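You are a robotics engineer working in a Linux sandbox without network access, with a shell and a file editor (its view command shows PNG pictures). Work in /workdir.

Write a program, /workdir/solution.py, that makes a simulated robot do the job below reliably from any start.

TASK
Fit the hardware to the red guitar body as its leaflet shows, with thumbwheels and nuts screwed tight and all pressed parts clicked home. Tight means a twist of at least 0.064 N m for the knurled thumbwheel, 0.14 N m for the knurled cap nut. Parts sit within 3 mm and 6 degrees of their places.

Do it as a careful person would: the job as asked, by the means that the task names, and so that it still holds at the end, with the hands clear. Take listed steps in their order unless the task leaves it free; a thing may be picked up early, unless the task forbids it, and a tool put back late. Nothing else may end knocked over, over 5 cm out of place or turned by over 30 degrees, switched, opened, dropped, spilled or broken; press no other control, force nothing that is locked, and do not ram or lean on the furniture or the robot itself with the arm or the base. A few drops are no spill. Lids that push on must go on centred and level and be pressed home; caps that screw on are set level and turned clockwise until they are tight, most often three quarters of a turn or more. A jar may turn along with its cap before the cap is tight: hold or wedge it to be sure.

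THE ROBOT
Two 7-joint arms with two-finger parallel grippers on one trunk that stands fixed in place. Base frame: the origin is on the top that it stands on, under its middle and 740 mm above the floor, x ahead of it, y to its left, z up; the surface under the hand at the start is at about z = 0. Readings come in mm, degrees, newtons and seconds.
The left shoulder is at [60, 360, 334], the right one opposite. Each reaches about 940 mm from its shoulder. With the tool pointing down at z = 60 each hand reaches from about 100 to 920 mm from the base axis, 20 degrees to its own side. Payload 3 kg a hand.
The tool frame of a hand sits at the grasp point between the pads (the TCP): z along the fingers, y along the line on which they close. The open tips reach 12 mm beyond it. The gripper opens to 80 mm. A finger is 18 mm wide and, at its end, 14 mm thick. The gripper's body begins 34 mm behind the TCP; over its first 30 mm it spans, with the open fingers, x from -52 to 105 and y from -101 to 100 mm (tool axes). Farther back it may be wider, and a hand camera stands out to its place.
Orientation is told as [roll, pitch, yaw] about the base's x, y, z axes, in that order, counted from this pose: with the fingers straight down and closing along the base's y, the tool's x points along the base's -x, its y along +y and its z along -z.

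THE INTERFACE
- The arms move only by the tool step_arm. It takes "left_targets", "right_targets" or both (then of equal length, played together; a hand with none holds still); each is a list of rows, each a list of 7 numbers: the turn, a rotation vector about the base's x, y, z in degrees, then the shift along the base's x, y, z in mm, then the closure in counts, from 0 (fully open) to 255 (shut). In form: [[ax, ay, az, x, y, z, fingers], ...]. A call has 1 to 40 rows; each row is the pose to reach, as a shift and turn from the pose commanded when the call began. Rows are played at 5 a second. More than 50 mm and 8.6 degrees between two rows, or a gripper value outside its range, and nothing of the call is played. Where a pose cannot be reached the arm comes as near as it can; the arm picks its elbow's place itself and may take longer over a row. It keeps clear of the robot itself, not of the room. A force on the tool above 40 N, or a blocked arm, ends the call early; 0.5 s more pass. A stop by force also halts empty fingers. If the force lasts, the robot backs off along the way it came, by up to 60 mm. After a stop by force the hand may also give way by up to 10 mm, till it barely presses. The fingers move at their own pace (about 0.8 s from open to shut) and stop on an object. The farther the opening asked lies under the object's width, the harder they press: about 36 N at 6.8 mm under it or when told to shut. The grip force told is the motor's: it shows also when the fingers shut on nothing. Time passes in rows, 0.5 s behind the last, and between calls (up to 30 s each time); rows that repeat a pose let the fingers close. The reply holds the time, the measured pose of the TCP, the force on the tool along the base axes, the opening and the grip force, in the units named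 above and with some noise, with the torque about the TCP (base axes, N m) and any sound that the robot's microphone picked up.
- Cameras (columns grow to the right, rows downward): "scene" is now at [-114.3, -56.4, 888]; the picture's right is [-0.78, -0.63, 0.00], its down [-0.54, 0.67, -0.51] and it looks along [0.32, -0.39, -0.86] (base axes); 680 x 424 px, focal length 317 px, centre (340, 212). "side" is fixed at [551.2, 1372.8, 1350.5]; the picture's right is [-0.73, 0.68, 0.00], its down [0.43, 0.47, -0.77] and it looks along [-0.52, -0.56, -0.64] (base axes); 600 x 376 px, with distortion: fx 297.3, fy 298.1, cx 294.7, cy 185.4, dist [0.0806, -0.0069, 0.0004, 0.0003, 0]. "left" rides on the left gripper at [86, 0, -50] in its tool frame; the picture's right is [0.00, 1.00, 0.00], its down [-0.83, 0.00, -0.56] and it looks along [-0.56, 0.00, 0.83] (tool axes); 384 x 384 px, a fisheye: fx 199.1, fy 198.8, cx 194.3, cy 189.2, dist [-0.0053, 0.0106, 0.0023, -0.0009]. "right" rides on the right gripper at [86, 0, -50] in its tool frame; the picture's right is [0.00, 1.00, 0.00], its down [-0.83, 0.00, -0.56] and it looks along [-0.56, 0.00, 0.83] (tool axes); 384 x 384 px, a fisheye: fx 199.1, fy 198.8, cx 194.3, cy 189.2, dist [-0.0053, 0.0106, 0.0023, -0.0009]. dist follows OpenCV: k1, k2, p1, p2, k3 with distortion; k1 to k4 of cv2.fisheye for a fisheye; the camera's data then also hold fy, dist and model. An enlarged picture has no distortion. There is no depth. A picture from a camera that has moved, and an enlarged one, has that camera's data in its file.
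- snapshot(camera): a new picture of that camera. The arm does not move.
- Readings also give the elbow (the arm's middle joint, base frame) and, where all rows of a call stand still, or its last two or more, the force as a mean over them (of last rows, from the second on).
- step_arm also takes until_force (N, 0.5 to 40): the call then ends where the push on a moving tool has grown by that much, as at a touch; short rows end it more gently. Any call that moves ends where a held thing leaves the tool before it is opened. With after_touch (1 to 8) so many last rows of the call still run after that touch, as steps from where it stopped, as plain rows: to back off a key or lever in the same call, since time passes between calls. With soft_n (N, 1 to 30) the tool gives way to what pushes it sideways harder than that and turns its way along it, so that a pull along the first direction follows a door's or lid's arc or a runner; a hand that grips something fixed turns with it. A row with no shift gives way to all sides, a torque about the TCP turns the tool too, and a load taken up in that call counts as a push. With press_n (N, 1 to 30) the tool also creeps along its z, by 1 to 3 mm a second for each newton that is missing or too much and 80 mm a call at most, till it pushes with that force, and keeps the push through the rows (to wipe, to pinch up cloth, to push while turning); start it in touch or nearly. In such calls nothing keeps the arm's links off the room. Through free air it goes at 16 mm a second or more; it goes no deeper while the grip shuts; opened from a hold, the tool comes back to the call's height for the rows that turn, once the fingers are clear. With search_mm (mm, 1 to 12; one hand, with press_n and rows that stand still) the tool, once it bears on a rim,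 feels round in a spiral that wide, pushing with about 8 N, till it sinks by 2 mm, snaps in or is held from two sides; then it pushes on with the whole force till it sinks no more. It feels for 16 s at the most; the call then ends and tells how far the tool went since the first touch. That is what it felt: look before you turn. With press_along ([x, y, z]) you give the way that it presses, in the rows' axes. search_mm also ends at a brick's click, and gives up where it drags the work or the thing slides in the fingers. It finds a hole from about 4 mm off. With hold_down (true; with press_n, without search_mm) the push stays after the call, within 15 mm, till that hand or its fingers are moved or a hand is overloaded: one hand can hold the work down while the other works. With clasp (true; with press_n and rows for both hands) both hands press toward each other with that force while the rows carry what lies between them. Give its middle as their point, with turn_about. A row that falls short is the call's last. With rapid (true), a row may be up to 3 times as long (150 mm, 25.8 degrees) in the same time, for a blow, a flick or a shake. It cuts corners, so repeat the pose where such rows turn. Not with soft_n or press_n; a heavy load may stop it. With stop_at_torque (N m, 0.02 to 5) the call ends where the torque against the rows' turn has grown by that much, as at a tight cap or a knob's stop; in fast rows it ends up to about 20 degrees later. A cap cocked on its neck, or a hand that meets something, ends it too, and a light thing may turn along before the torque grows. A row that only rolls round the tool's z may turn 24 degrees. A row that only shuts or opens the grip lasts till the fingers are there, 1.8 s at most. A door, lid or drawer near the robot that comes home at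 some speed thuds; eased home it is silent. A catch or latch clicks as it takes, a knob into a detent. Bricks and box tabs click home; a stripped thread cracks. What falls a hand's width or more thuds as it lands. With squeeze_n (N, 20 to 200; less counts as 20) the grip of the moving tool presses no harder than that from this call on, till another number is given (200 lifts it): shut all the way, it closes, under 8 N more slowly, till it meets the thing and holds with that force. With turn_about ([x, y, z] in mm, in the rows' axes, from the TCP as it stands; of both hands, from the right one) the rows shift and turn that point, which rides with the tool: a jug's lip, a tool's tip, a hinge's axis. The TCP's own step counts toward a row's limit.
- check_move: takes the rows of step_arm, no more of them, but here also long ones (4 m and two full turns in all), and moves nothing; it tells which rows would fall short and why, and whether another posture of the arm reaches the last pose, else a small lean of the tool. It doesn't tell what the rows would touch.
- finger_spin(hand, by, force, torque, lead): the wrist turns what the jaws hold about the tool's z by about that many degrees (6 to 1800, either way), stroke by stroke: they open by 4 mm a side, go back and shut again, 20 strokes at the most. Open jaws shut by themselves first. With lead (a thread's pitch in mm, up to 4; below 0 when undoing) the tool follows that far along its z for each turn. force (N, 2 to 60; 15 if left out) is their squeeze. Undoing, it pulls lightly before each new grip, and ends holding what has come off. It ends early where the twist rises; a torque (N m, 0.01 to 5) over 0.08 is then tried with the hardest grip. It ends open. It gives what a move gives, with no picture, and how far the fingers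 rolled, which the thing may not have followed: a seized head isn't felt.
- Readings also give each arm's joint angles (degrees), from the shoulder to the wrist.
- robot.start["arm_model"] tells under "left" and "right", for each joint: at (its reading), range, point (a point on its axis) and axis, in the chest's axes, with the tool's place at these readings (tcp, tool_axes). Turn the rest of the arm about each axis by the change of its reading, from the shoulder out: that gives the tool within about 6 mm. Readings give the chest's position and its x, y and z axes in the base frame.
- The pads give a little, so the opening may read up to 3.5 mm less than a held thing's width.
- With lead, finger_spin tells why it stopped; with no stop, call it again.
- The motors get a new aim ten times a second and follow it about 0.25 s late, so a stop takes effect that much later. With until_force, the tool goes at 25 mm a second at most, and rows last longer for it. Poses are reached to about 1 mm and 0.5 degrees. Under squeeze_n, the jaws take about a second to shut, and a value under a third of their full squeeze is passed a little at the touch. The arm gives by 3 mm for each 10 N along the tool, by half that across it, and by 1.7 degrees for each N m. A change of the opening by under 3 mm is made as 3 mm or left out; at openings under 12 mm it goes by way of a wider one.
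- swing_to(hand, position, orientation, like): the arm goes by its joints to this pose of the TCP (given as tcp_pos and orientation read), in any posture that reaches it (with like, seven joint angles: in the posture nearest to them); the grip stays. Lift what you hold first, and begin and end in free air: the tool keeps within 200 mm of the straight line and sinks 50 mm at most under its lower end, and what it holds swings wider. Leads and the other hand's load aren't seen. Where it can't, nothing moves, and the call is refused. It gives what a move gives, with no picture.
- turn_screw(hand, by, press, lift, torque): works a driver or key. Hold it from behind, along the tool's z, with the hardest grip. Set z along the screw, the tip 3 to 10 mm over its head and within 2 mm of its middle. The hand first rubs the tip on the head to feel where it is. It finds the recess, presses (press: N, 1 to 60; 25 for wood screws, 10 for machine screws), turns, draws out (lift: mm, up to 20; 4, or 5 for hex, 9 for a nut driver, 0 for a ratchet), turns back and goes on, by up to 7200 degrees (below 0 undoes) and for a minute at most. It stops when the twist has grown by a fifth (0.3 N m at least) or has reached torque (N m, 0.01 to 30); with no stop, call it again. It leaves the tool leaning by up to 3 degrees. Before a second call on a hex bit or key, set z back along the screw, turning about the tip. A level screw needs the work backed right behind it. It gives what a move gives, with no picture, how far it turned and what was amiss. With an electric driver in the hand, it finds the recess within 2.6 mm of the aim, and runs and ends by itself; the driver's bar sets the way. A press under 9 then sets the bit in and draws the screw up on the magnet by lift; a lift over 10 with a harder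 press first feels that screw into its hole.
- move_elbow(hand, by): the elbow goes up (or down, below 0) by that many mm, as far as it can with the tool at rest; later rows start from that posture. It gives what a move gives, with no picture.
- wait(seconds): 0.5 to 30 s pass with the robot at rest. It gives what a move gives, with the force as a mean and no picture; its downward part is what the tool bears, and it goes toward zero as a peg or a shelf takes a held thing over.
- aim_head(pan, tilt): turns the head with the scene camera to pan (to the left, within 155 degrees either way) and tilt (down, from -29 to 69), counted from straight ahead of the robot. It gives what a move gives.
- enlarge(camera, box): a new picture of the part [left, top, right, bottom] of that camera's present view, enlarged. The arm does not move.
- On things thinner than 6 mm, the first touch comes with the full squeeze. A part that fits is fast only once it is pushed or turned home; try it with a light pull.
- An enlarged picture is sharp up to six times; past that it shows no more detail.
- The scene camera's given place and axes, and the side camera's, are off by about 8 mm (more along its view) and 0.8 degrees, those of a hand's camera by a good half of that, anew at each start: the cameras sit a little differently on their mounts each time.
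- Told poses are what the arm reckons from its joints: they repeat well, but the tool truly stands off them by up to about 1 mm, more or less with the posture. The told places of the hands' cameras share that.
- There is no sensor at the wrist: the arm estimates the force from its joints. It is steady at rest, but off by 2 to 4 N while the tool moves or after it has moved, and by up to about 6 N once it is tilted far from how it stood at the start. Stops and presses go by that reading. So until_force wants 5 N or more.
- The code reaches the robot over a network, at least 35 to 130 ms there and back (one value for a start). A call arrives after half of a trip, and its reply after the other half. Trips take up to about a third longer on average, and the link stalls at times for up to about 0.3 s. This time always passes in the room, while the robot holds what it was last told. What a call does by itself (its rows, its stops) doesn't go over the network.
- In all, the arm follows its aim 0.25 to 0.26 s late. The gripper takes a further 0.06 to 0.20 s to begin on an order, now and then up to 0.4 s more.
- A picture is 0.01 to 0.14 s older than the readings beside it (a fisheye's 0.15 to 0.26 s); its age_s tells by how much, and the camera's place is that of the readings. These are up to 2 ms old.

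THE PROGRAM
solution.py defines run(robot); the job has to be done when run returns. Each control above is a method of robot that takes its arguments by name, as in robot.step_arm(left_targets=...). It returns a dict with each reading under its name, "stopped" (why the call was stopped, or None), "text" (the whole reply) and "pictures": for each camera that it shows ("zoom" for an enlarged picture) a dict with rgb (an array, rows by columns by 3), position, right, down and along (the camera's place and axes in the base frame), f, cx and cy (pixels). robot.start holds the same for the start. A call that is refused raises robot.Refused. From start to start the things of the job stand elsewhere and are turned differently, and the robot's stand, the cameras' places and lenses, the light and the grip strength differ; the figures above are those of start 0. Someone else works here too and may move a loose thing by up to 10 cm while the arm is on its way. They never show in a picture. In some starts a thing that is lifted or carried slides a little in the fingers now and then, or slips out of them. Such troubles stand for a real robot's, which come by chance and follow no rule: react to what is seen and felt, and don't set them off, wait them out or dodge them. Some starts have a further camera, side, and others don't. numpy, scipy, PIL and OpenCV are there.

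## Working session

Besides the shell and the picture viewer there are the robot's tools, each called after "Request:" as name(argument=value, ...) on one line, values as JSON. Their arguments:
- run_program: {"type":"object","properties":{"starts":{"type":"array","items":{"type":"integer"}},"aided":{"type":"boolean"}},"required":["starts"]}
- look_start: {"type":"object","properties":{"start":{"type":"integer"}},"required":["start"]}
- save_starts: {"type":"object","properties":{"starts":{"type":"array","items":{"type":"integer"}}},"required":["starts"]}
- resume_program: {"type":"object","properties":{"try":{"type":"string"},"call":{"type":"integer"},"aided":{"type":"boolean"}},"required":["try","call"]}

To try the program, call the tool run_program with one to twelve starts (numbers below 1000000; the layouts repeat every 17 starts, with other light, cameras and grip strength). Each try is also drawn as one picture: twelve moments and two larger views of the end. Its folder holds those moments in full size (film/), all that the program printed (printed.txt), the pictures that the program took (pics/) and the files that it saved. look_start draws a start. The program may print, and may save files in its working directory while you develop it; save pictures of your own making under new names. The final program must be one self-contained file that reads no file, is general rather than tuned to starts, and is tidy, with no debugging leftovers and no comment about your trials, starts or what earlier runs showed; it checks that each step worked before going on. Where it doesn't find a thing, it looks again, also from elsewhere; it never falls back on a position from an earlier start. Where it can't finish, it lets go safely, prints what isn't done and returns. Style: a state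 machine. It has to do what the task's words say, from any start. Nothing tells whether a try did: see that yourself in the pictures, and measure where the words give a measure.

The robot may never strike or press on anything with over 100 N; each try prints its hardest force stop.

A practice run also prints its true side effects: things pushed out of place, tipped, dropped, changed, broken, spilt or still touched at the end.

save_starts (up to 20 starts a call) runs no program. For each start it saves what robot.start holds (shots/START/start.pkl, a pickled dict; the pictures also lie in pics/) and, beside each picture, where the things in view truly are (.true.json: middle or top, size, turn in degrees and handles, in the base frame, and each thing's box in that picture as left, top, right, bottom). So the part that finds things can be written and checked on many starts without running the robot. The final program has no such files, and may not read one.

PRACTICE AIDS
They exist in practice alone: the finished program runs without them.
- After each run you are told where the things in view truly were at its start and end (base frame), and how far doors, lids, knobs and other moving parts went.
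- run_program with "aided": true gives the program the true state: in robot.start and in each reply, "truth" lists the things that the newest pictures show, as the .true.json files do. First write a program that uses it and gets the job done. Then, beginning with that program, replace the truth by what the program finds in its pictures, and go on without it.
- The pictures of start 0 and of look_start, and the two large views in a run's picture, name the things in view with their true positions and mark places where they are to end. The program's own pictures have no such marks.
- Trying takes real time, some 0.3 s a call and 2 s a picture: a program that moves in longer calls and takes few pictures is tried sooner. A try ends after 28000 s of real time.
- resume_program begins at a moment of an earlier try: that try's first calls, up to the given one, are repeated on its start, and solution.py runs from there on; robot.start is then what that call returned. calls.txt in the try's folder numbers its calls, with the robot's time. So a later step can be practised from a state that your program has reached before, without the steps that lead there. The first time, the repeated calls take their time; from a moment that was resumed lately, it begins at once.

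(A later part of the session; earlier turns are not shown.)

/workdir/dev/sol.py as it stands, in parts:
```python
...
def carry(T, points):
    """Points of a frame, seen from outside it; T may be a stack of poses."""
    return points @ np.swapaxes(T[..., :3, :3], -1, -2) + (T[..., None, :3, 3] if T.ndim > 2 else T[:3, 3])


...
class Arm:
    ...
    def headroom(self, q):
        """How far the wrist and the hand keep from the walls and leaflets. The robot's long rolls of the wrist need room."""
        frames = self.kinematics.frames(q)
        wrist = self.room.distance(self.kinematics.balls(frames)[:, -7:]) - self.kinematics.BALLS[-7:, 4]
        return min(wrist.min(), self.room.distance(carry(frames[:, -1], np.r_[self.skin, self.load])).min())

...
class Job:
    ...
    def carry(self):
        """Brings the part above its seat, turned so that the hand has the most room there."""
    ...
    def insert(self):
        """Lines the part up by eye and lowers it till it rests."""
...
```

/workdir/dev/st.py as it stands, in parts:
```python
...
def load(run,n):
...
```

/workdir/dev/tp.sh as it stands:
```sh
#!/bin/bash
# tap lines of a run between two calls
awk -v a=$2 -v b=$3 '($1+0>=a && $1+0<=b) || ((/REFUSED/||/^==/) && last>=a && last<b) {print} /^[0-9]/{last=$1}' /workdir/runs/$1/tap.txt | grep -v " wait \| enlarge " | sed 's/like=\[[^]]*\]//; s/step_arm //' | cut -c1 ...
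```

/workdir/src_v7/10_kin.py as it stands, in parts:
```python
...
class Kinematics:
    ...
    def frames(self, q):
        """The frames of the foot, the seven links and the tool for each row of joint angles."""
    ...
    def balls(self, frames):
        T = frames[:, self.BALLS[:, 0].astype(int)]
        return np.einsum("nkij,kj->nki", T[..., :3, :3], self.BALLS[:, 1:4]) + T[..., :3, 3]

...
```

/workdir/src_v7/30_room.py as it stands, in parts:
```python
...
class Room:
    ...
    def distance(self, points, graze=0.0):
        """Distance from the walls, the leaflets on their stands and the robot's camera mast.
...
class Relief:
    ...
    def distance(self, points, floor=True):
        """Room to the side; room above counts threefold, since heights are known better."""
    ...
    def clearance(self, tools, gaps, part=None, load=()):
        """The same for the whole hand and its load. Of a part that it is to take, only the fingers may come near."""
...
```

```bash
cd /workdir; bash dev/tp.sh 041_start516 938 966 | cut -c1-260; awk '/\[928 /,/\[977 /' runs/041_start516/log.txt | cut -c1-170;  bash dev/tp.sh 041_start510 176 204 | cut -c1-230; awk '/\[161 /,/\[211 /' runs/041_start510/log.txt | cut -c1-170
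```

```text
938 1502s swing_to  -> [74.6, -621.9, 117.7] F[-0.2, -0.4, 1.1] gap79.5 q[24, 59, -95, 165, 67, 73, -36] 
940 1504s right=1x[0, 0, 0, 0, 0, 0, 95] -> [74.7, -622.0, 117.8] F[-0.3, -0.6, 1.1] gap50.7 q[24, 59, -95, 165, 67, 73, -36] 
943 1507s right=2x[-0.2, -0.2, 0.1, 2.6, 16.5, -51.2, 95.0] -> [77.0, -604.9, 66.0] F[0.5, -0.8, 2.1] gap50.7 q[20, 56, -82, 166, 77, 66, -39] 
== PICK
946 1508s right=1x[0.1, 0.3, 0.0, 0.5, 1.4, -4.7, 95.0] -> [77.8, -604.3, 62.0] F[0.2, -0.4, 1.1] gap50.7 q[19, 56, -81, 166, 78, 65, -39] 
948 1510s right=1x[-0.2, -0.2, 0.1, -0.2, 0.4, -0.5, 95.0] -> [77.0, -604.0, 61.7] F[1.3, -1.4, 0.6] gap50.7 q[19, 55, -81, 166, 78, 65, -40] 
950 1512s right=1x[0.0, 0.2, -0.3, 0.2, 0.4, 0.1, 95.0] -> [77.1, -603.2, 61.3] F[0.2, -0.5, 0.5] gap50.7 q[19, 56, -81, 166, 79, 66, -40] 
952 1514s right=1x[-0.0, 0.1, 0.2, 0.3, -0.5, 0.3, 95.0] -> [77.4, -603.2, 62.0] F[-0.6, -0.5, -0.2] gap50.7 q[20, 56, -81, 166, 79, 65, -39] 
953 1516s right=4x[0.2, -0.3, -0.1, 1.7, 9.6, -30.4, 95.0] until_force=10 -> [79.8, -594.2, 31.5] F[0.8, -1.6, 0.5] gap50.7 q[15, 56, -72, 166, 85, 63, -42] 
955 1518s right=1x[0, 0, 0, 0, 0, 0, 255] -> [79.6, -593.9, 31.5] F[1.3, -0.1, 0.1] gap43.2 q[15, 55, -72, 166, 85, 63, -42] 
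958 1522s right=8x[0.0, 0.0, 0.0, -5.5, -35.2, 104.6, 255.0] -> [73.8, -629.3, 136.0] F[1.0, -0.5, -1.3] gap43.2 q[24, 59, -99, 164, 63, 75, -36] 
== SET_DOWN
959 1524s swing_to  -> [131.7, -627.4, 143.7] F[1.2, -0.7, -0.8] gap43.2 q[27, 52, -102, 161, 62, 81, -26] the right wrist leant on something, up to 41 N / hardest press of base, trunk or arm so far: 
== RECOVER
960 1525s right=1x[0.0, 0.0, 0.0, -0.2, -1.0, 3.1, 255.0] -> [131.9, -627.1, 146.3] F[1.0, 0.4, -1.2] gap43.2 q[27, 53, -102, 161, 62, 82, -26] the right wrist leant on something, up to 20 N / hardest
== SET_DOWN
961 1526s swing_to  -> [134.8, -625.4, 145.2] F[1.4, -0.3, -1.0] gap43.2 q[27, 52, -102, 161, 62, 82, -25] the right wrist leant on something, up to 27 N / hardest press of base, trunk or arm so far: 
== RECOVER
962 1527s right=1x[0.0, 0.0, 0.0, -0.1, -0.5, 1.4, 255.0] -> [135.0, -624.8, 145.8] F[0.1, -0.9, -0.8] gap43.2 q[27, 52, -102, 161, 62, 82, -25] the right wrist leant on something, up to 26 N / hardes
== SET_DOWN
963 1529s swing_to  -> [292.4, -535.2, 173.6] F[0.4, -0.6, -1.9] gap43.2 q[59, 58, -109, 164, 76, 95, -1] the right wrist leant on something, up to 38 N / hardest press of base, trunk or arm so far: 4
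964 1531s swing_to  -> [382.1, -369.1, 225.5] F[-0.9, -2.3, -1.7] gap43.2 q[90, 63, -116, 168, 91, 109, 22] hardest press of base, trunk or arm so far: 41 N
965 1533s swing_to  -> [418.4, -371.0, 173.4] F[0.1, -2.3, -2.0] gap43.2 q[75, 30, -100, 161, 91, 91, 35] hardest press of base, trunk or arm so far: 41 N
966 1535s swing_to  -> [494.9, -355.4, 228.5] F[0.9, -1.5, -3.5] gap43.2 q[55, -2, -79, 153, 92, 75, 48] hardest press of base, trunk or arm so far: 41 N
  [928 1481s cpu362] CHOOSE 
  [928 1481s cpu362] SIGHT control panel [  80.  -590.7    0. ] lie0
   stock: found [  79.4 -590.5    0. ] 171
  [932 1489s cpu362] CHOOSE 
  [932 1489s cpu362] PLAN control panel [  79.4 -590.5    0. ] lie0
  [932 1489s cpu364] LOCATE control panel at [  79. -590.    0.] right c172 relay tilt14 q[ 24.  61. -95. 165.  68.  75. -37.]
      #942 look_closer d [-0.27 -0.45  0.    0.   -0.   -0.04] 0.94
      #945 look_closer d [ 0.06 -0.12  0.98  0.   -0.   -0.01] 0.83
  [945 1508s cpu365] PICK 
      #957 see_held d [-0.19 -0.2   1.18 -0.32 -0.24 -0.07] 0.81
  [958 1522s cpu365] SET_DOWN 
SET_DOWN (control panel): the swing was stopped: stopped (right hand): the arm was blocked (hand on something outside); the commanded pose is now the measured one
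  [959 1524s cpu366] RECOVER 
  [960 1525s cpu366] SET_DOWN 
SET_DOWN (control panel): the swing was stopped: stopped (right hand): the arm was blocked (hand on something outside); the commanded pose is now the measured one
  [961 1526s cpu367] RECOVER 
  [962 1527s cpu367] SET_DOWN 
      #971 see_held d [ 0.16 -0.09  0.04 -0.01  0.31 -0.06] 0.76
  [977 1550s cpu368] INSPECT control panel [ 590.7 -596.7    0. ] lie0
176 244s right=1x[0.2, -0.3, -0.2, -1.0, 0.4, -5.0, 172.0] -> [203.2, -533.1, 48.3] F[0.2, -2.4, -0.2] gap25.9 q[-124, -36, 105, 172, 77, 38, -65] 
178 246s right=1x[0.1, 0.3, -0.3, -0.0, 0.0, -0.8, 172.0] -> [203.2, -533.5, 47.3] F[0.6, -2.6, -0.9] gap25.9 q[-124, -37, 105, 171, 77, 39, -64] 
180 247s right=1x[-0.3, -0.1, 0.3, -0.2, 0.0, 0.3, 172.0] -> [203.3, -533.1, 47.2] F[0.7, -2.6, -0.1] gap25.9 q[-124, -37, 106, 171, 77, 39, -64] 
182 249s right=1x[0.2, -0.4, -0.2, -0.3, -0.1, 0.4, 172.0] -> [203.1, -533.2, 47.2] F[0.3, -2.2, 0.1] gap25.9 q[-124, -36, 105, 172, 78, 38, -65] 
183 251s right=4x[0.1, 0.3, 0.3, -8.6, 5.1, -29.6, 172.0] until_force=10 -> [194.7, -528.4, 17.9] F[1.1, -1.8, 0.3] gap25.9 q[-134, -40, 119, 169, 88, 38, -72] 
185 253s right=1x[0, 0, 0, 0, 0, 0, 255] -> [194.8, -528.4, 18.1] F[1.0, -2.0, 0.4] gap14.1 q[-134, -40, 119, 169, 88, 38, -72] 
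188 256s right=8x[0.0, 0.0, 0.0, 29.2, -18.1, 104.0, 255.0] -> [223.0, -547.0, 122.0] F[0.1, -1.8, -1.7] gap14.1 q[-103, -46, 76, 172, 57, 54, -54] 
== SET_DOWN
189 259s swing_to  -> [320.4, -442.2, 136.4] F[0.4, -2.4, -1.9] gap14.1 q[-66, -34, 66, 170, 36, 45, -57] 
190 261s swing_to  -> [356.8, -285.3, 137.9] F[0.8, -1.7, -0.9] gap14.1 q[-30, -23, 56, 167, 16, 36, -61] 
191 263s swing_to  -> [289.2, -115.2, 122.3] F[0.1, -2.0, -2.1] gap13.9 q[7, -10, 45, 166, -6, 26, -63] 
194 266s right=3x[-0.0, 0.2, 0.3, -0.1, -0.5, -69.3, 255.0] -> [288.9, -116.4, 53.4] F[-0.2, -1.2, -0.3] gap13.9 q[-1, 12, 41, 160, -56, 22, -26] 
195 267s right=6x[-0.1, -0.3, -0.2, 0.6, 0.5, -29.3, 255.0] until_force=8 -> [289.4, -116.3, 51.5] F[0.3, -1.4, -1.0] gap13.9 q[0, 13, 40, 159, -57, 22, -26] stopped in row 2: the force on the tool ch
== RECOVER
196 268s right=5x[0.0, 0.0, 0.0, 0.0, 0.0, 70.8, 255.0] -> [289.4, -116.4, 122.4] F[-0.3, -0.6, -1.8] gap13.9 q[4, -11, 49, 166, -3, 26, -66] 
== SET_DOWN
197 272s swing_to  -> [489.9, -397.6, 140.5] F[-0.2, -1.5, -1.1] gap13.9 q[-27, 1, 22, 152, 11, 26, 14] 
198 274s swing_to  -> [288.2, -817.2, 122.0] F[1.0, -0.3, -0.6] gap13.9 q[-60, 14, -4, 137, 24, 26, 95] 
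== RECOVER
== SET_DOWN
201 279s swing_to  -> [289.3, -814.3, 127.8] F[0.2, -1.7, 0.7] gap13.9 q[-57, 13, -7, 137, 38, 30, 23] 
202 282s swing_to  -> [294.7, -814.4, 136.7] F[-0.4, -1.6, -2.0] gap13.9 q[-57, 12, -8, 137, 50, 32, -48] 
203 284s swing_to  -> [303.9, -816.7, 147.8] F[-0.8, -1.3, 0.2] gap13.9 q[-54, 12, -13, 136, 64, 36, -121] 
  [161 220s cpu25] CHOOSE 
  [161 220s cpu25] SIGHT bridge [ 193.5 -527.4    0. ] lie0
   stock: found [ 193.9 -527.6    0. ] 137
  [166 229s cpu25] CHOOSE 
  [166 229s cpu25] PLAN bridge [ 193.9 -527.6    0. ] lie0
  [166 229s cpu29] LOCATE bridge at [ 194. -528.    0.] right c263 relay tilt10 q[-105.  -52.   81.  172.   64.   59.  -57.]
      #172 look_closer d [-0.35  0.25  0.   -0.    0.    0.15] 0.89
      #175 look_closer d [ 0.23 -0.07  0.37 -0.   -0.   -0.05] 0.76
  [175 243s cpu30] PICK 
      #187 see_held d [-0.4   0.31  0.    0.02 -0.18  0.37] 0.72
  [188 256s cpu30] SET_DOWN 
      #193 see_held d [-0.02 -0.01 -0.38  0.01  2.04 -0.9 ] 0.04
      #193 see_held d [-0.06  0.02 -0.27  0.01  1.   -0.67] 0.04
      #193 see_held d [-0.01  0.02 -0.23  0.02 -0.13  0.03] 0.07
SET_DOWN (bridge): something lies where it was to go
  [195 267s cpu31] RECOVER 
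  [196 268s cpu31] SET_DOWN 
      #200 see_held d [-0.01 -0.15 -0.18 -0.   -1.08  0.21] 0.03
      #200 see_held d [-0.   -0.19  0.04 -0.06  2.21  0.32] 0.07
      #200 see_held d [ 0.04  0.01  0.38  0.03  1.13 -0.15] 0.53
SET_DOWN (bridge): it has turned by 43 degrees in the fingers
  [200 276s cpu33] RECOVER 
  [200 276s cpu33] SET_DOWN 
      #205 see_held d [ 0.    0.01 -0.08 -0.04  0.01 -0.08] 0.23
      #205 see_held d [-0.07  0.08 -0.09 -0.01  0.01 -0.59] 0.21
      #205 see_held d [ 0.    0.01 -0.08 -0.04  0.01 -0.08] 0.23
  [211 295s cpu34] INSPECT bridge [ 310.1 -816.9    0. ] lie0
```

```bash
cd /workdir; sed -n 1,110p src/30_room.py; sed -n 1,32p src/10_kin.py | tail -28; cat > dev/t64.py <<'E'
import sys; sys.path.insert(0,'/workdir/dev')
from st import *
job=load('041_start516',932); a=job.right
print(job.room.guitar[:3,3])
for q in ([24,59,-99,164,63,75,-36],[27,52,-102,161,62,81,-26],[27,52,-102,161,62,82,-25],[59,58,-109,164,76,95,-1]):
    q=np.array([q],float); F=a.kinematics.frames(q); B=a.kinematics.balls(F)[0]; d=job.room.distance(B)-a.kinematics.BALLS[:,4]
    print(q,a.clearance(q),a.headroom(q)); print(np.c_[a.kinematics.BALLS[:,[0,4]],B,d][-12:].round())
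    h=carry(F[0,-1],a.skin); d=job.room.distance(h); print('hand',h[d.argmin()],d.min())
E
python3 dev/t64.py; grep -l "leant on" runs/0[34]*/tap.txt
```

```text
# ---------------------------------------------------------------------------------- the room

class Room:
    """The workstation round the guitar: its walls, its two leaflets and all that lies on the bench."""

    BENCH_EDGE, WALL_AHEAD, WALL_RIGHT = -435, 369, -454   # in the guitar's frame
    LEAFLETS = ((165.5, -189, 233, 56.5, 345), (79, 499, 1050, 0, 320))   # front, from y, to y, foot, top

    def __init__(self):
        self.guitar = None
        self.parts = []
        self.clutter = []
        self.arm_feet = []
        self.decoys = []         # sightings that turned out to be something else
        self.tried = []          # where a part lay, and the tool pose that was tried on it there

    @property
    def loose(self):
        return [part for part in self.parts if not part.fitted]

    @property
    def guitar_outline(self):
        return carry(self.guitar, at_height(GUITAR_OUTLINE, 0))

    def distance(self, points, graze=0.0):
        """Distance from the walls, the leaflets on their stands and the robot's camera mast.

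        The leaflets' card needs less of a margin than the rest, by `graze`.
        """
        d = np.hypot(points[..., 0] + 15, points[..., 1]) - 65
        if self.guitar is None:
            return d
        x, y, z = np.moveaxis(carry(inverse(self.guitar), points) + (0, 0, GUITAR_TOP), -1, 0)
        d = np.minimum(d, np.minimum(self.WALL_AHEAD - x, y - self.WALL_RIGHT))
        for front, first, last, foot, top in self.LEAFLETS:
            before, beside = (front - x) * 0.866 + (z - foot) * 0.5, np.maximum(first - y, y - last)
            sheet = np.maximum(np.maximum(before, np.maximum(foot - z, z - top)), beside + np.clip(-before - 12, 0, 60))
            stand = np.maximum(np.maximum(front - x - 0.5, beside - 9.5), 3 * (z - foot))
            d = np.minimum(d, np.minimum(sheet + graze, stand))
        return d

    def from_feet(self, points):
        """Distance from the space round the arms' feet that the robot keeps its hands out of."""
        x, y = (points[..., axis, None] - np.array(self.arm_feet)[:, axis] for axis in (0, 1))
        return np.maximum(np.hypot(x, y) - 104.5, x - 100.5).min(-1)

    def trespass(self, tool):
        """By how much the hand's body reaches into that space."""
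        return max(0, -self.from_feet(carry(tool, hand_skin()[1])).min())

    def is_free(self, grid, floor, foot_radius=75):
        """Which cells of a plan lie where a part can stand at that height: on the guitar's top, or off it."""
        outline = self.guitar_outline[:, 1::-1] - grid[0, 0, 1::-1]
        cell = grid[1, 0, 0] - grid[0, 0, 0]
        guitar = cv2.fillPoly(np.zeros(grid.shape[:2], np.uint8), [np.round(outline / cell).astype(np.int32)], 1)
        local = carry(inverse(self.guitar), grid)
        free = (guitar == (floor > OFF_THE_BENCH)) & (self.distance(grid) > 0) & (local[..., 0] > self.BENCH_EDGE)
        for x, y in self.arm_feet:
            free &= np.hypot(grid[..., 0] - x, grid[..., 1] - y) > foot_radius
        for peg in GUITAR_FIXTURES.blocks[-4:]:
            free &= peg.distance(local) > 3
        return free

    def solids(self, without=None):
        """The upper outlines of all that is known on the bench, in the order in which they cover one another."""
        outlines = []
        for outline in self.clutter:
            bears = without and without.pose[2, 3] > 3 and encloses(outline, without.pose)
            outlines.append(np.minimum(outline, (np.inf, np.inf, without.pose[2, 3])) if bears else outline)
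        for shape, T in [(GUITAR_FIXTURES, self.guitar)] + [(p.kind.shape, p.pose) for p in self.parts if p is not without]:
            outlines += [carry(T, at_height(rim, block.top)) for block, rim, _ in shape.outlines]
        outlines.sort(key=lambda outline: outline[:, 2].max())
        lower = sum(outline[:, 2].max() < GUITAR_TOP for outline in outlines)
        cavities = [carry(self.guitar, at_height(cavity.outline()[0], floor)) for cavity, floor in CAVITY_FLOORS]
        return outlines[:lower] + [self.guitar_outline] + cavities + outlines[lower:]


class Relief:
    """The heights round a place on the bench, and how far a hand keeps from them."""

    SIZE = 660

    def __init__(self, room, centre, without=None, cell=0.6):
        self.room, self.cell, self.corner = room, cell, centre[:2] - self.SIZE * cell / 2
        heights = np.zeros((self.SIZE, self.SIZE), np.float32)
        for solid in room.solids(without):
            cv2.fillPoly(heights, [np.round((solid[:, 1::-1] - self.corner[::-1]) / self.cell).astype(np.int32)],
                         np.ceil(2 * solid[:, 2].max() - 0.1) / 2)
        self.levels = []
        for level in np.unique(heights[heights > 0]):
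            solid = (heights >= level).astype(np.uint8)
            outside, inside = (cv2.distanceTransform(mask, cv2.DIST_L2, 5) for mask in (1 - solid, solid))
            self.levels.append((level, ((outside - inside) * self.cell).ravel()))

    def distance(self, points, floor=True):
        """Room to the side; room above counts threefold, since heights are known better."""
        cells = np.clip(np.round((points[..., :2] - self.corner) / self.cell).astype(int), 0, self.SIZE - 1)
        cells = cells[..., 0] * self.SIZE + cells[..., 1]
        d = np.minimum(self.room.distance(points, graze=4), 8 * points[..., 2] - 3 if floor else np.inf)
        d = np.minimum(d, self.room.from_feet(points) + 20)
        for level, sideways in self.levels:
            d = np.minimum(d, np.maximum(sideways[cells], 3 * (points[..., 2] - level)))
        return d

    def finger_clearance(self, tools, gaps):
        """How far the fingers keep from everything, for each of a stack of tool poses and their openings."""
        finger = hand_skin()[0] + np.multiply.outer(gaps, (0, 0.5, 0))[..., None, :]
        return np.minimum(*(self.distance(carry(tools, finger * (1, side, 1))).min(1) for side in (1, -1)))
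class Kinematics:
    """One arm as a chain of links; joint angles are given as the robot reads them."""

    LINKS = ((0, 0, 0), (0, 0, -90), (0, 316, 90), (82.5, 0, 90), (-82.5, 384, -90), (0, 0, 90), (88, 0, 90))
    TOOL = pose(z=207, yaw=135)
    SIGNS = {"right": (1, 1, 1, -1, 1, -1, 1), "left": (-1, 1, -1, -1, -1, -1, -1)}
    OFFSET = np.array((0, 0, 0, 0, 0, 180, 45))
    # Balls that cover the arm: link, centre in that link's frame, radius.
    BALLS = np.array([
        (0, 0, 0, -284, 85), (0, -70, 0, -284, 85), (0, 0, 0, -214, 70), (1, 0, 0, -164, 60), (1, 0, -20, -104, 60),
        (1, 0, -55, -44, 60), (1, 0, -72, 0, 62), (2, 0, 0, 72, 62), (2, 0, 0, 0, 60), (2, 0, -51, 50, 60),
        (2, 0, -106, 20, 60), (2, 0, -166, 0, 60), (3, 0, 0, -90, 60), (3, 40, 25, -45, 60), (3, 82, 55, 0, 62),
        (4, 0, 0, 55, 62), (4, 0, 0, 0, 60), (4, -42, 45, 25, 60), (4, -82, 90, 0, 60), (5, 0, 0, -234, 58),
        (5, 0, 30, -184, 50), (5, 0, 75, -134, 35), (5, 0, 85, -79, 38), (5, 0, 80, 0, 55), (5, 0, 35, 0, 52),
        (6, 0, 0, 5, 52), (6, 44, 14, 0, 52), (6, 88, 39, 0, 50), (6, 88, -11, 0, 50), (7, 0, 0, 76, 46)], float)

    def __init__(self, start, side):
        model = start["arm_model"][side]
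        chest = np.eye(4)
        chest[:3, :3], chest[:3, 3] = np.transpose(start["chest axes"]), start["chest position"]
        self.shoulder = chest @ pose(*model["point"][0])
        self.low, self.high = np.transpose(model["range"])
        self.sign = np.array(self.SIGNS[side])
        self.links = [pose(roll=roll) @ pose(x=a, z=d) for a, d, roll in self.LINKS]

    def frames(self, q):
        """The frames of the foot, the seven links and the tool for each row of joint angles."""
        angle = np.radians(np.atleast_2d(q) * self.sign + self.OFFSET)
[ 380.58 -296.69   50.  ]
[[ 24.  59. -99. 164.  63.  75. -36.]] [3.29] 9.286540895535552
[[   4.   60.  319. -446.  489.  245.]
 [   5.   58.  279. -482.  462.  211.]
 [   5.   50.  267. -532.  434.  168.]
 [   5.   35.  266. -593.  405.  123.]
 [   5.   38.  237. -632.  378.   80.]
 [   5.   55.  181. -676.  343.   20.]
 [   5.   52.  149. -645.  349.   53.]
 [   6.   52.  121. -617.  355.   81.]
 [   6.   52.   93. -654.  358.   44.]
 [   6.   50.   61. -691.  373.    9.]
 [   6.   50.   63. -678.  325.   22.]
 [   7.   46.   66. -661.  262.   42.]]
hand [  78.75 -703.48  209.12] 46.47324463852311
[[  27.   52. -102.  161.   62.   81.  -26.]] [-13.16] -7.163987124647804
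[[   4.   60.  303. -444.  524.  247.]
 [   5.   58.  270. -482.  492.  210.]
 [   5.   50.  266. -533.  464.  167.]
 [   5.   35.  273. -594.  436.  121.]
 [   5.   38.  250. -636.  406.   77.]
 [   5.   55.  202. -683.  365.   12.]
 [   5.   52.  167. -655.  367.   44.]
 [   6.   52.  136. -629.  369.   69.]
 [   6.   52.  111. -668.  364.   30.]
 [   6.   50.   79. -707.  370.   -7.]
 [   6.   50.   90. -691.  324.    9.]
 [   7.   46.  104. -669.  264.   35.]]
hand [ 191.33 -723.4   296.5 ] 26.82667739385016
[[  27.   52. -102.  161.   62.   82.  -25.]] [-13.12] -7.122997457806321
[[   4.   60.  303. -444.  524.  247.]
 [   5.   58.  270. -482.  492.  210.]
 [   5.   50.  266. -533.  464.  167.]
 [   5.   35.  273. -594.  436.  121.]
 [   5.   38.  250. -636.  406.   77.]
 [   5.   55.  202. -683.  365.   12.]
 [   5.   52.  167. -655.  367.   44.]
 [   6.   52.  136. -629.  369.   69.]
 [   6.   52.  111. -668.  363.   30.]
 [   6.   50.   79. -707.  368.   -7.]
 [   6.   50.   90. -690.  323.   10.]
 [   7.   46.  105. -668.  263.   36.]]
hand [ 191.36 -723.98  295.11] 26.252178603551727
[[  59.   58. -109.  164.   76.   95.   -1.]] [51.87] 57.86969097492448
[[   4.   60.  304. -295.  519.  310.]
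 [   5.   58.  292. -347.  493.  340.]
 [   5.   50.  308. -401.  478.  299.]
 [   5.   35.  339. -460.  465.  256.]
 [   5.   38.  336. -511.  444.  201.]
 [   5.   55.  314. -579.  408.  117.]
 [   5.   52.  272. -564.  399.  135.]
 [   6.   52.  235. -550.  391.  148.]
 [   6.   52.  227. -595.  381.  104.]
 [   6.   50.  210. -642.  380.   58.]
 [   6.   50.  227. -621.  338.   79.]
 [   7.   46.  249. -593.  284.  111.]]
hand [ 329.86 -655.06  319.62] 95.5012105394307
runs/032_start3/tap.txt
runs/038_start309/tap.txt
runs/039_start413/tap.txt
runs/041_start516/tap.txt
runs/041_start526/tap.txt
```

```bash
cd /workdir; for r in 038_start309 039_start413 041_start526 032_start3; do echo "## $r"; grep -n -B3 -A1 "leant on" runs/$r/tap.txt | grep -v "enlarge\|wait" | sed 's/hardest press.*//' | cut -c1-250 | head -14; done; grep -B1 -A7 "^958" runs/041_start516/tap.txt | grep -o "^[0-9]* .*like=[^]]*]"; grep "^959" runs/041_start516/tap.txt | cut -c150-600
```

```text
## 038_start309
205-188 272s step_arm right=8x[0.0, 0.0, 0.0, 0.0, 0.0, 110.4, 255.0] -> [318.0, -691.8, 124.1] F[-1.0, 1.8, 1.3] gap9.5 q[-35, 3, -17, 153, 2, 25, 108] 
206-== SET_DOWN
207-189 274s swing_to like=[-23.4, -6.5, -19.5, 130.9, -11.1, 67.1, 113.0] -> [376.3, -690.5, 287.0] F[0.5, 0.5, -1.6] gap9.8 q[-24, -6, -18, 131, -11, 67, 113] 
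208:190 278s swing_to like=[-22.5, 16.5, -39.7, 143.7, -43.7, 62.3, -29.0] -> [255.6, -717.8, 184.0] F[-1.0, 0.8, -1.3] gap9.5 q[-28, 2, -33, 138, 1, 62, 12] the right wrist leant on something, up to 35 N / stopped: the arm was blocked (hand on somet
209-== RECOVER
## 039_start413
270-251 377s step_arm right=11x[0.0, 0.0, 0.0, 11.0, -53.1, -0.0, 255.0] until_force=12 -> [57.0, -577.9, 48.4] F[-1.6, 0.5, 0.7] gap18.5 q[27, 82, -70, 160, 74, 84, -67] 
271-252 378s step_arm right=1x[0.0, 0.0, 0.0, -0.4, 2.0, 0.0, 255.0] -> [56.4, -576.7, 48.4] F[-1.0, 0.7, 0.7] gap18.5 q[27, 82, -70, 161, 74, 84, -67] 
272:253 380s step_arm right=8x[0.0, 0.0, 0.0, 21.5, -40.8, 100.2, 255.0] -> [68.6, -597.3, 106.5] F[-2.2, 0.5, -0.6] gap18.5 q[28, 83, -82, 159, 62, 89, -67] the right wrist leant on something, up to 35 N / 
273-== RECOVER
274:254 381s step_arm right=4x[0.0, 0.0, 0.0, 9.1, -17.2, 42.3, 255.0] -> [69.5, -597.2, 108.7] F[-0.7, -0.2, -0.8] gap18.5 q[28, 82, -83, 159, 62, 90, -67] the right wrist leant on something, up to 29 N / 
275-== RECOVER
276:255 382s step_arm right=3x[0.0, 0.0, 0.0, 8.6, -16.3, 40.1, 255.0] -> [70.4, -596.4, 111.7] F[-1.6, 0.8, 0.0] gap18.5 q[28, 82, -84, 159, 61, 90, -67] the right wrist leant on something, up to 34 N / 
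277-== RECOVER
278:256 382s step_arm right=3x[0.0, 0.0, 0.0, 7.9, -15.0, 36.8, 255.0] -> [71.0, -597.4, 115.1] F[-0.3, 0.4, 0.7] gap18.5 q[28, 82, -84, 159, 61, 90, -67] the right wrist leant on something, up to 39 N / 
279-== RECOVER
280:257 383s step_arm right=3x[0.0, 0.0, 0.0, 7.2, -13.7, 33.5, 255.0] -> [70.9, -597.4, 116.6] F[-1.2, 1.0, 0.1] gap18.5 q[28, 82, -84, 159, 60, 90, -67] the right wrist leant on something, up to 16 N / 
281-== RECOVER
282:258 384s step_arm right=3x[0.0, 0.0, 0.0, 6.8, -13.0, 31.9, 255.0] -> [71.1, -597.1, 118.9] F[-0.6, -0.3, -0.3] gap18.5 q[29, 82, -85, 159, 60, 90, -67] the right wrist leant on something, up to 15 N / 
283-== RECOVER
## 041_start526
233-== SET_DOWN
234-211 300s swing_to like=[-13.2, 91.8, -92.6, 146.0, 39.2, 81.7, -14.0] -> [-147.3, -633.4, 231.0] F[1.8, -0.7, 0.8] gap14.2 q[-13, 89, -93, 146, 37, 80, -12] 
235-212 302s swing_to like=[-0.2, 60.3, -75.7, 146.1, 17.3, 97.3, -18.9] -> [12.0, -564.9, 170.6] F[-0.9, -2.2, -0.2] gap14.2 q[-1, 58, -76, 146, 16, 97, -17] 
236:213 304s swing_to like=[12.9, 28.8, -58.9, 146.3, -4.6, 112.9, -23.8] -> [123.5, -513.5, 224.1] F[-2.2, -4.1, -5.3] gap14.3 q[11, 27, -57, 146, -5, 113, -22] the right upper arm leant on something, up to 9 N
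237:214 305s swing_to like=[45.5, 14.1, -33.6, 147.9, -17.6, 102.9, -22.0] -> [247.0, -406.7, 195.3] F[-2.0, -0.8, -1.9] gap14.3 q[41, 14, -29, 148, -18, 103, -21] the right upper arm leant on something, up to 5 N
238-215 307s swing_to like=[56.2, 7.3, 4.3, 144.0, -19.6, 62.5, -15.0] -> [270.2, -83.4, 122.3] F[-0.2, -0.3, -1.5] gap14.3 q[55, 7, 5, 144, -20, 62, -15] 
## 032_start3
429-381 555s swing_to like=[-68.3, -7.3, -20.1, 159.1, -0.6, 34.9, 19.0] -> [78.6, -716.7, 140.2] F[0.4, -0.5, -1.7] gap18.5 q[-65, -8, -24, 159, -2, 35, 20] 
432:384 558s step_arm right=6x[38.7, -11.6, -0.2, -1.4, -4.8, -121.1, 255.0] -> [80.0, -708.0, 94.7] F[0.2, 0.9, -1.3] gap18.5 q[-63, 7, -25, 151, 13, 45, 6] the right wrist leant on something, up to 70 N / 
433-== RECOVER
959 1524s swing_to like=[58.2, 27.2, -131.9, 167.9, 88.7, 92.5, -11.0]
961 1526s swing_to like=[31.1, 16.0, -89.0, 165.5, 78.0, 115.2, 5.4]
81, -26] the right wrist leant on something, up to 41 N / hardest press of base, trunk or arm so far: 41 N / stopped: the arm was blocked (hand on something outside)
```

```bash
cd /workdir; cat > dev/t64.py <<'E'
import sys; sys.path.insert(0,'/workdir/dev')
from st import *
def show(run,n,a0,a1,act):
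    job=load(run,n); a=job.right; K=a.kinematics
    def row(q):
        F=K.frames(q); B=K.balls(F)[0]; d=job.room.distance(B)-K.BALLS[:,4]; k=np.where(K.BALLS[:,0]>1,d,999).argmin()
        return '%s tcp%s z%s ball%d(link%d)%s d=%.0f clr=%.0f'%(q.round(),F[0,-1,:3,3].round(),F[0,-1,:3,2].round(2),k,K.BALLS[k,0],B[k].round(),d[k],a.clearance(q)[0])
    for s in(0,.05,.1,.15,.2,.3,.5,.75,1): print(s,row(np.array(a0)+s*(np.array(a1)-a0)))
    print('act',row(np.array(act,float)))
show('041_start516',932,[24,59,-99,164,63,75,-36],[58.2,27.2,-131.9,167.9,88.7,92.5,-11.0],[27,52,-102,161,62,81,-26])
show('041_start526',200,[-1,58,-76,146,16,97,-17],[12.9,28.8,-58.9,146.3,-4.6,112.9,-23.8],[11,27,-57,146,-5,113,-22])
show('039_start413',240,[27,82,-70,161,74,84,-67],[28,83,-82,159,62,89,-67],[28,82,-84,159,60,90,-67])
E
python3 dev/t64.py; grep -A12 "^258 " runs/039_start413/tap.txt | sed 's/hardest.*stopped/stopped/' | cut -c1-260 | grep -v "^==" | tail -5
```

```text
0 [ 24.  59. -99. 164.  63.  75. -36.] tcp[  73. -628.  135.] z[ 0.05  0.25 -0.97] ball27(link6)[  61. -691.  373.] d=9 clr=3
0.05 [  26.   57. -101.  164.   64.   76.  -35.] tcp[  88. -629.  137.] z[ 0.11  0.24 -0.96] ball27(link6)[  62. -688.  375.] d=12 clr=6
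0.1 [  27.   56. -102.  164.   66.   77.  -34.] tcp[ 103. -629.  140.] z[ 0.16  0.23 -0.96] ball27(link6)[  63. -686.  376.] d=14 clr=8
0.15 [  29.   54. -104.  165.   67.   78.  -32.] tcp[ 118. -629.  143.] z[ 0.22  0.22 -0.95] ball27(link6)[  63. -684.  376.] d=16 clr=10
0.2 [  31.   53. -106.  165.   68.   78.  -31.] tcp[ 133. -628.  146.] z[ 0.28  0.22 -0.94] ball27(link6)[  64. -682.  376.] d=18 clr=12
0.3 [  34.   49. -109.  165.   71.   80.  -28.] tcp[ 161. -626.  154.] z[ 0.39  0.21 -0.9 ] ball27(link6)[  65. -678.  374.] d=22 clr=16
0.5 [  41.   43. -115.  166.   76.   84.  -24.] tcp[ 213. -618.  173.] z[ 0.59  0.22 -0.78] ball27(link6)[  67. -671.  364.] d=29 clr=23
0.75 [  50.   35. -124.  167.   82.   88.  -17.] tcp[ 267. -604.  203.] z[ 0.79  0.24 -0.56] ball27(link6)[  72. -663.  342.] d=37 clr=29
1 [  58.   27. -132.  168.   89.   92.  -11.] tcp[ 306. -591.  233.] z[ 0.91  0.25 -0.32] ball23(link5)[ 159. -658.  409.] d=37 clr=27
act [  27.   52. -102.  161.   62.   81.  -26.] tcp[ 132. -626.  144.] z[ 0.21  0.33 -0.92] ball27(link6)[  79. -707.  370.] d=-7 clr=-13
0 [ -1.  58. -76. 146.  16.  97. -17.] tcp[  12. -566.  173.] z[-0.32  0.91 -0.28] ball27(link6)[  90. -789.  241.] d=113 clr=24
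0.05 [ -0.  57. -75. 146.  15.  98. -17.] tcp[  19. -563.  173.] z[-0.33  0.91 -0.25] ball27(link6)[ 101. -786.  236.] d=116 clr=25
0.1 [  0.  55. -74. 146.  14.  99. -18.] tcp[  26. -559.  174.] z[-0.35  0.91 -0.23] ball27(link6)[ 112. -783.  231.] d=119 clr=27
0.15 [  1.  54. -73. 146.  13.  99. -18.] tcp[  33. -556.  176.] z[-0.37  0.91 -0.2 ] ball27(link6)[ 123. -779.  226.] d=122 clr=30
0.2 [  2.  52. -73. 146.  12. 100. -18.] tcp[  39. -553.  177.] z[-0.38  0.91 -0.18] ball27(link6)[ 134. -775.  221.] d=126 clr=32
0.3 [  3.  49. -71. 146.  10. 102. -19.] tcp[  52. -546.  181.] z[-0.42  0.9  -0.13] ball27(link6)[ 156. -767.  213.] d=135 clr=39
0.5 [  6.  43. -67. 146.   6. 105. -20.] tcp[  75. -534.  190.] z[-0.51  0.86 -0.05] ball27(link6)[ 201. -745.  202.] d=156 clr=50
0.75 [  9.  36. -63. 146.   1. 109. -22.] tcp[ 101. -522.  206.] z[-0.63  0.77  0.05] ball7(link2)[  48. -289.  334.] d=169 clr=57
1 [ 13.  29. -59. 146.  -5. 113. -24.] tcp[ 123. -512.  225.] z[-0.75  0.65  0.11] ball7(link2)[  44. -290.  334.] d=169 clr=47
act [ 11.  27. -57. 146.  -5. 113. -22.] tcp[ 126. -512.  224.] z[-0.76  0.64  0.1 ] ball7(link2)[  46. -289.  334.] d=169 clr=50
0 [ 27  82 -70 161  74  84 -67] tcp[  55. -575.   47.] z[-0.31  0.45 -0.84] ball27(link6)[ 131. -685.  253.] d=16 clr=-59
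0.05 [ 27.  82. -71. 161.  73.  84. -67.] tcp[  56. -576.   50.] z[-0.31  0.45 -0.84] ball27(link6)[ 132. -686.  256.] d=14 clr=-57
0.1 [ 27.  82. -71. 161.  73.  84. -67.] tcp[  56. -577.   52.] z[-0.31  0.45 -0.84] ball27(link6)[ 133. -687.  259.] d=13 clr=-54
0.15 [ 27.  82. -72. 161.  72.  85. -67.] tcp[  57. -579.   55.] z[-0.31  0.45 -0.84] ball27(link6)[ 134. -689.  261.] d=12 clr=-51
0.2 [ 27.  82. -72. 161.  72.  85. -67.] tcp[  58. -580.   58.] z[-0.31  0.45 -0.84] ball27(link6)[ 135. -690.  264.] d=10 clr=-48
0.3 [ 27.  82. -74. 160.  70.  86. -67.] tcp[  59. -583.   64.] z[-0.32  0.45 -0.84] ball27(link6)[ 137. -693.  270.] d=8 clr=-43
0.5 [ 28.  82. -76. 160.  68.  86. -67.] tcp[  61. -587.   75.] z[-0.32  0.45 -0.84] ball27(link6)[ 140. -697.  281.] d=3 clr=-31
0.75 [ 28.  83. -79. 160.  65.  88. -67.] tcp[  64. -593.   91.] z[-0.33  0.45 -0.83] ball27(link6)[ 144. -703.  295.] d=-2 clr=-16
1 [ 28  83 -82 159  62  89 -67] tcp[  66. -597.  106.] z[-0.33  0.45 -0.83] ball27(link6)[ 148. -707.  311.] d=-7 clr=-13
act [ 28.  82. -84. 159.  60.  90. -67.] tcp[  69. -596.  115.] z[-0.32  0.46 -0.83] ball27(link6)[ 147. -709.  319.] d=-8 clr=-14
260 386s step_arm right=3x[0.0, 0.0, 0.0, 6.0, -11.4, 28.0, 255.0] -> [70.9, -596.9, 122.0] F[-1.1, 0.0, 0.1] gap18.5 q[29, 82, -86, 159, 60, 90, -67] the right wrist leant on something, up to 12 N / stopped in row 2: the arm was blocked
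261 387s step_arm right=2x[0.0, 0.0, 0.0, 5.7, -10.8, 26.5, 255.0] -> [71.7, -596.7, 126.7] F[-1.1, 0.5, -0.6] gap18.5 q[29, 82, -86, 159, 59, 91, -67] the right wrist leant on something, up to 31 N / stopped in row 2: the arm was blocked (hand on something ou
262 388s step_arm right=2x[0.0, 0.0, 0.0, 4.7, -8.9, 21.9, 255.0] -> [72.3, -596.4, 128.9] F[-1.2, 0.1, -0.9] gap18.5 q[29, 82, -87, 159, 58, 91, -67] the right wrist leant on something, up to 30 N / stopped in row 2: the arm was blocked
263 389s step_arm right=2x[0.0, 0.0, 0.0, 4.2, -7.9, 19.5, 255.0] -> [72.8, -594.5, 132.4] F[-0.6, 2.2, -1.1] gap18.5 q[29, 82, -88, 159, 57, 92, -66] the right wrist leant on something, up to 38 N / stopped in row 2: the arm was blocked
264 390s step_arm right=2x[0.0, 0.0, 0.0, 3.3, -6.2, 15.2, 255.0] -> [72.8, -593.6, 132.8] F[-1.7, 0.6, -0.4] gap18.5 q[29, 82, -88, 159, 57, 92, -67] the right wrist leant on something, up to 39 N / stopped in row 2: the arm was blocked (hand on something out
```

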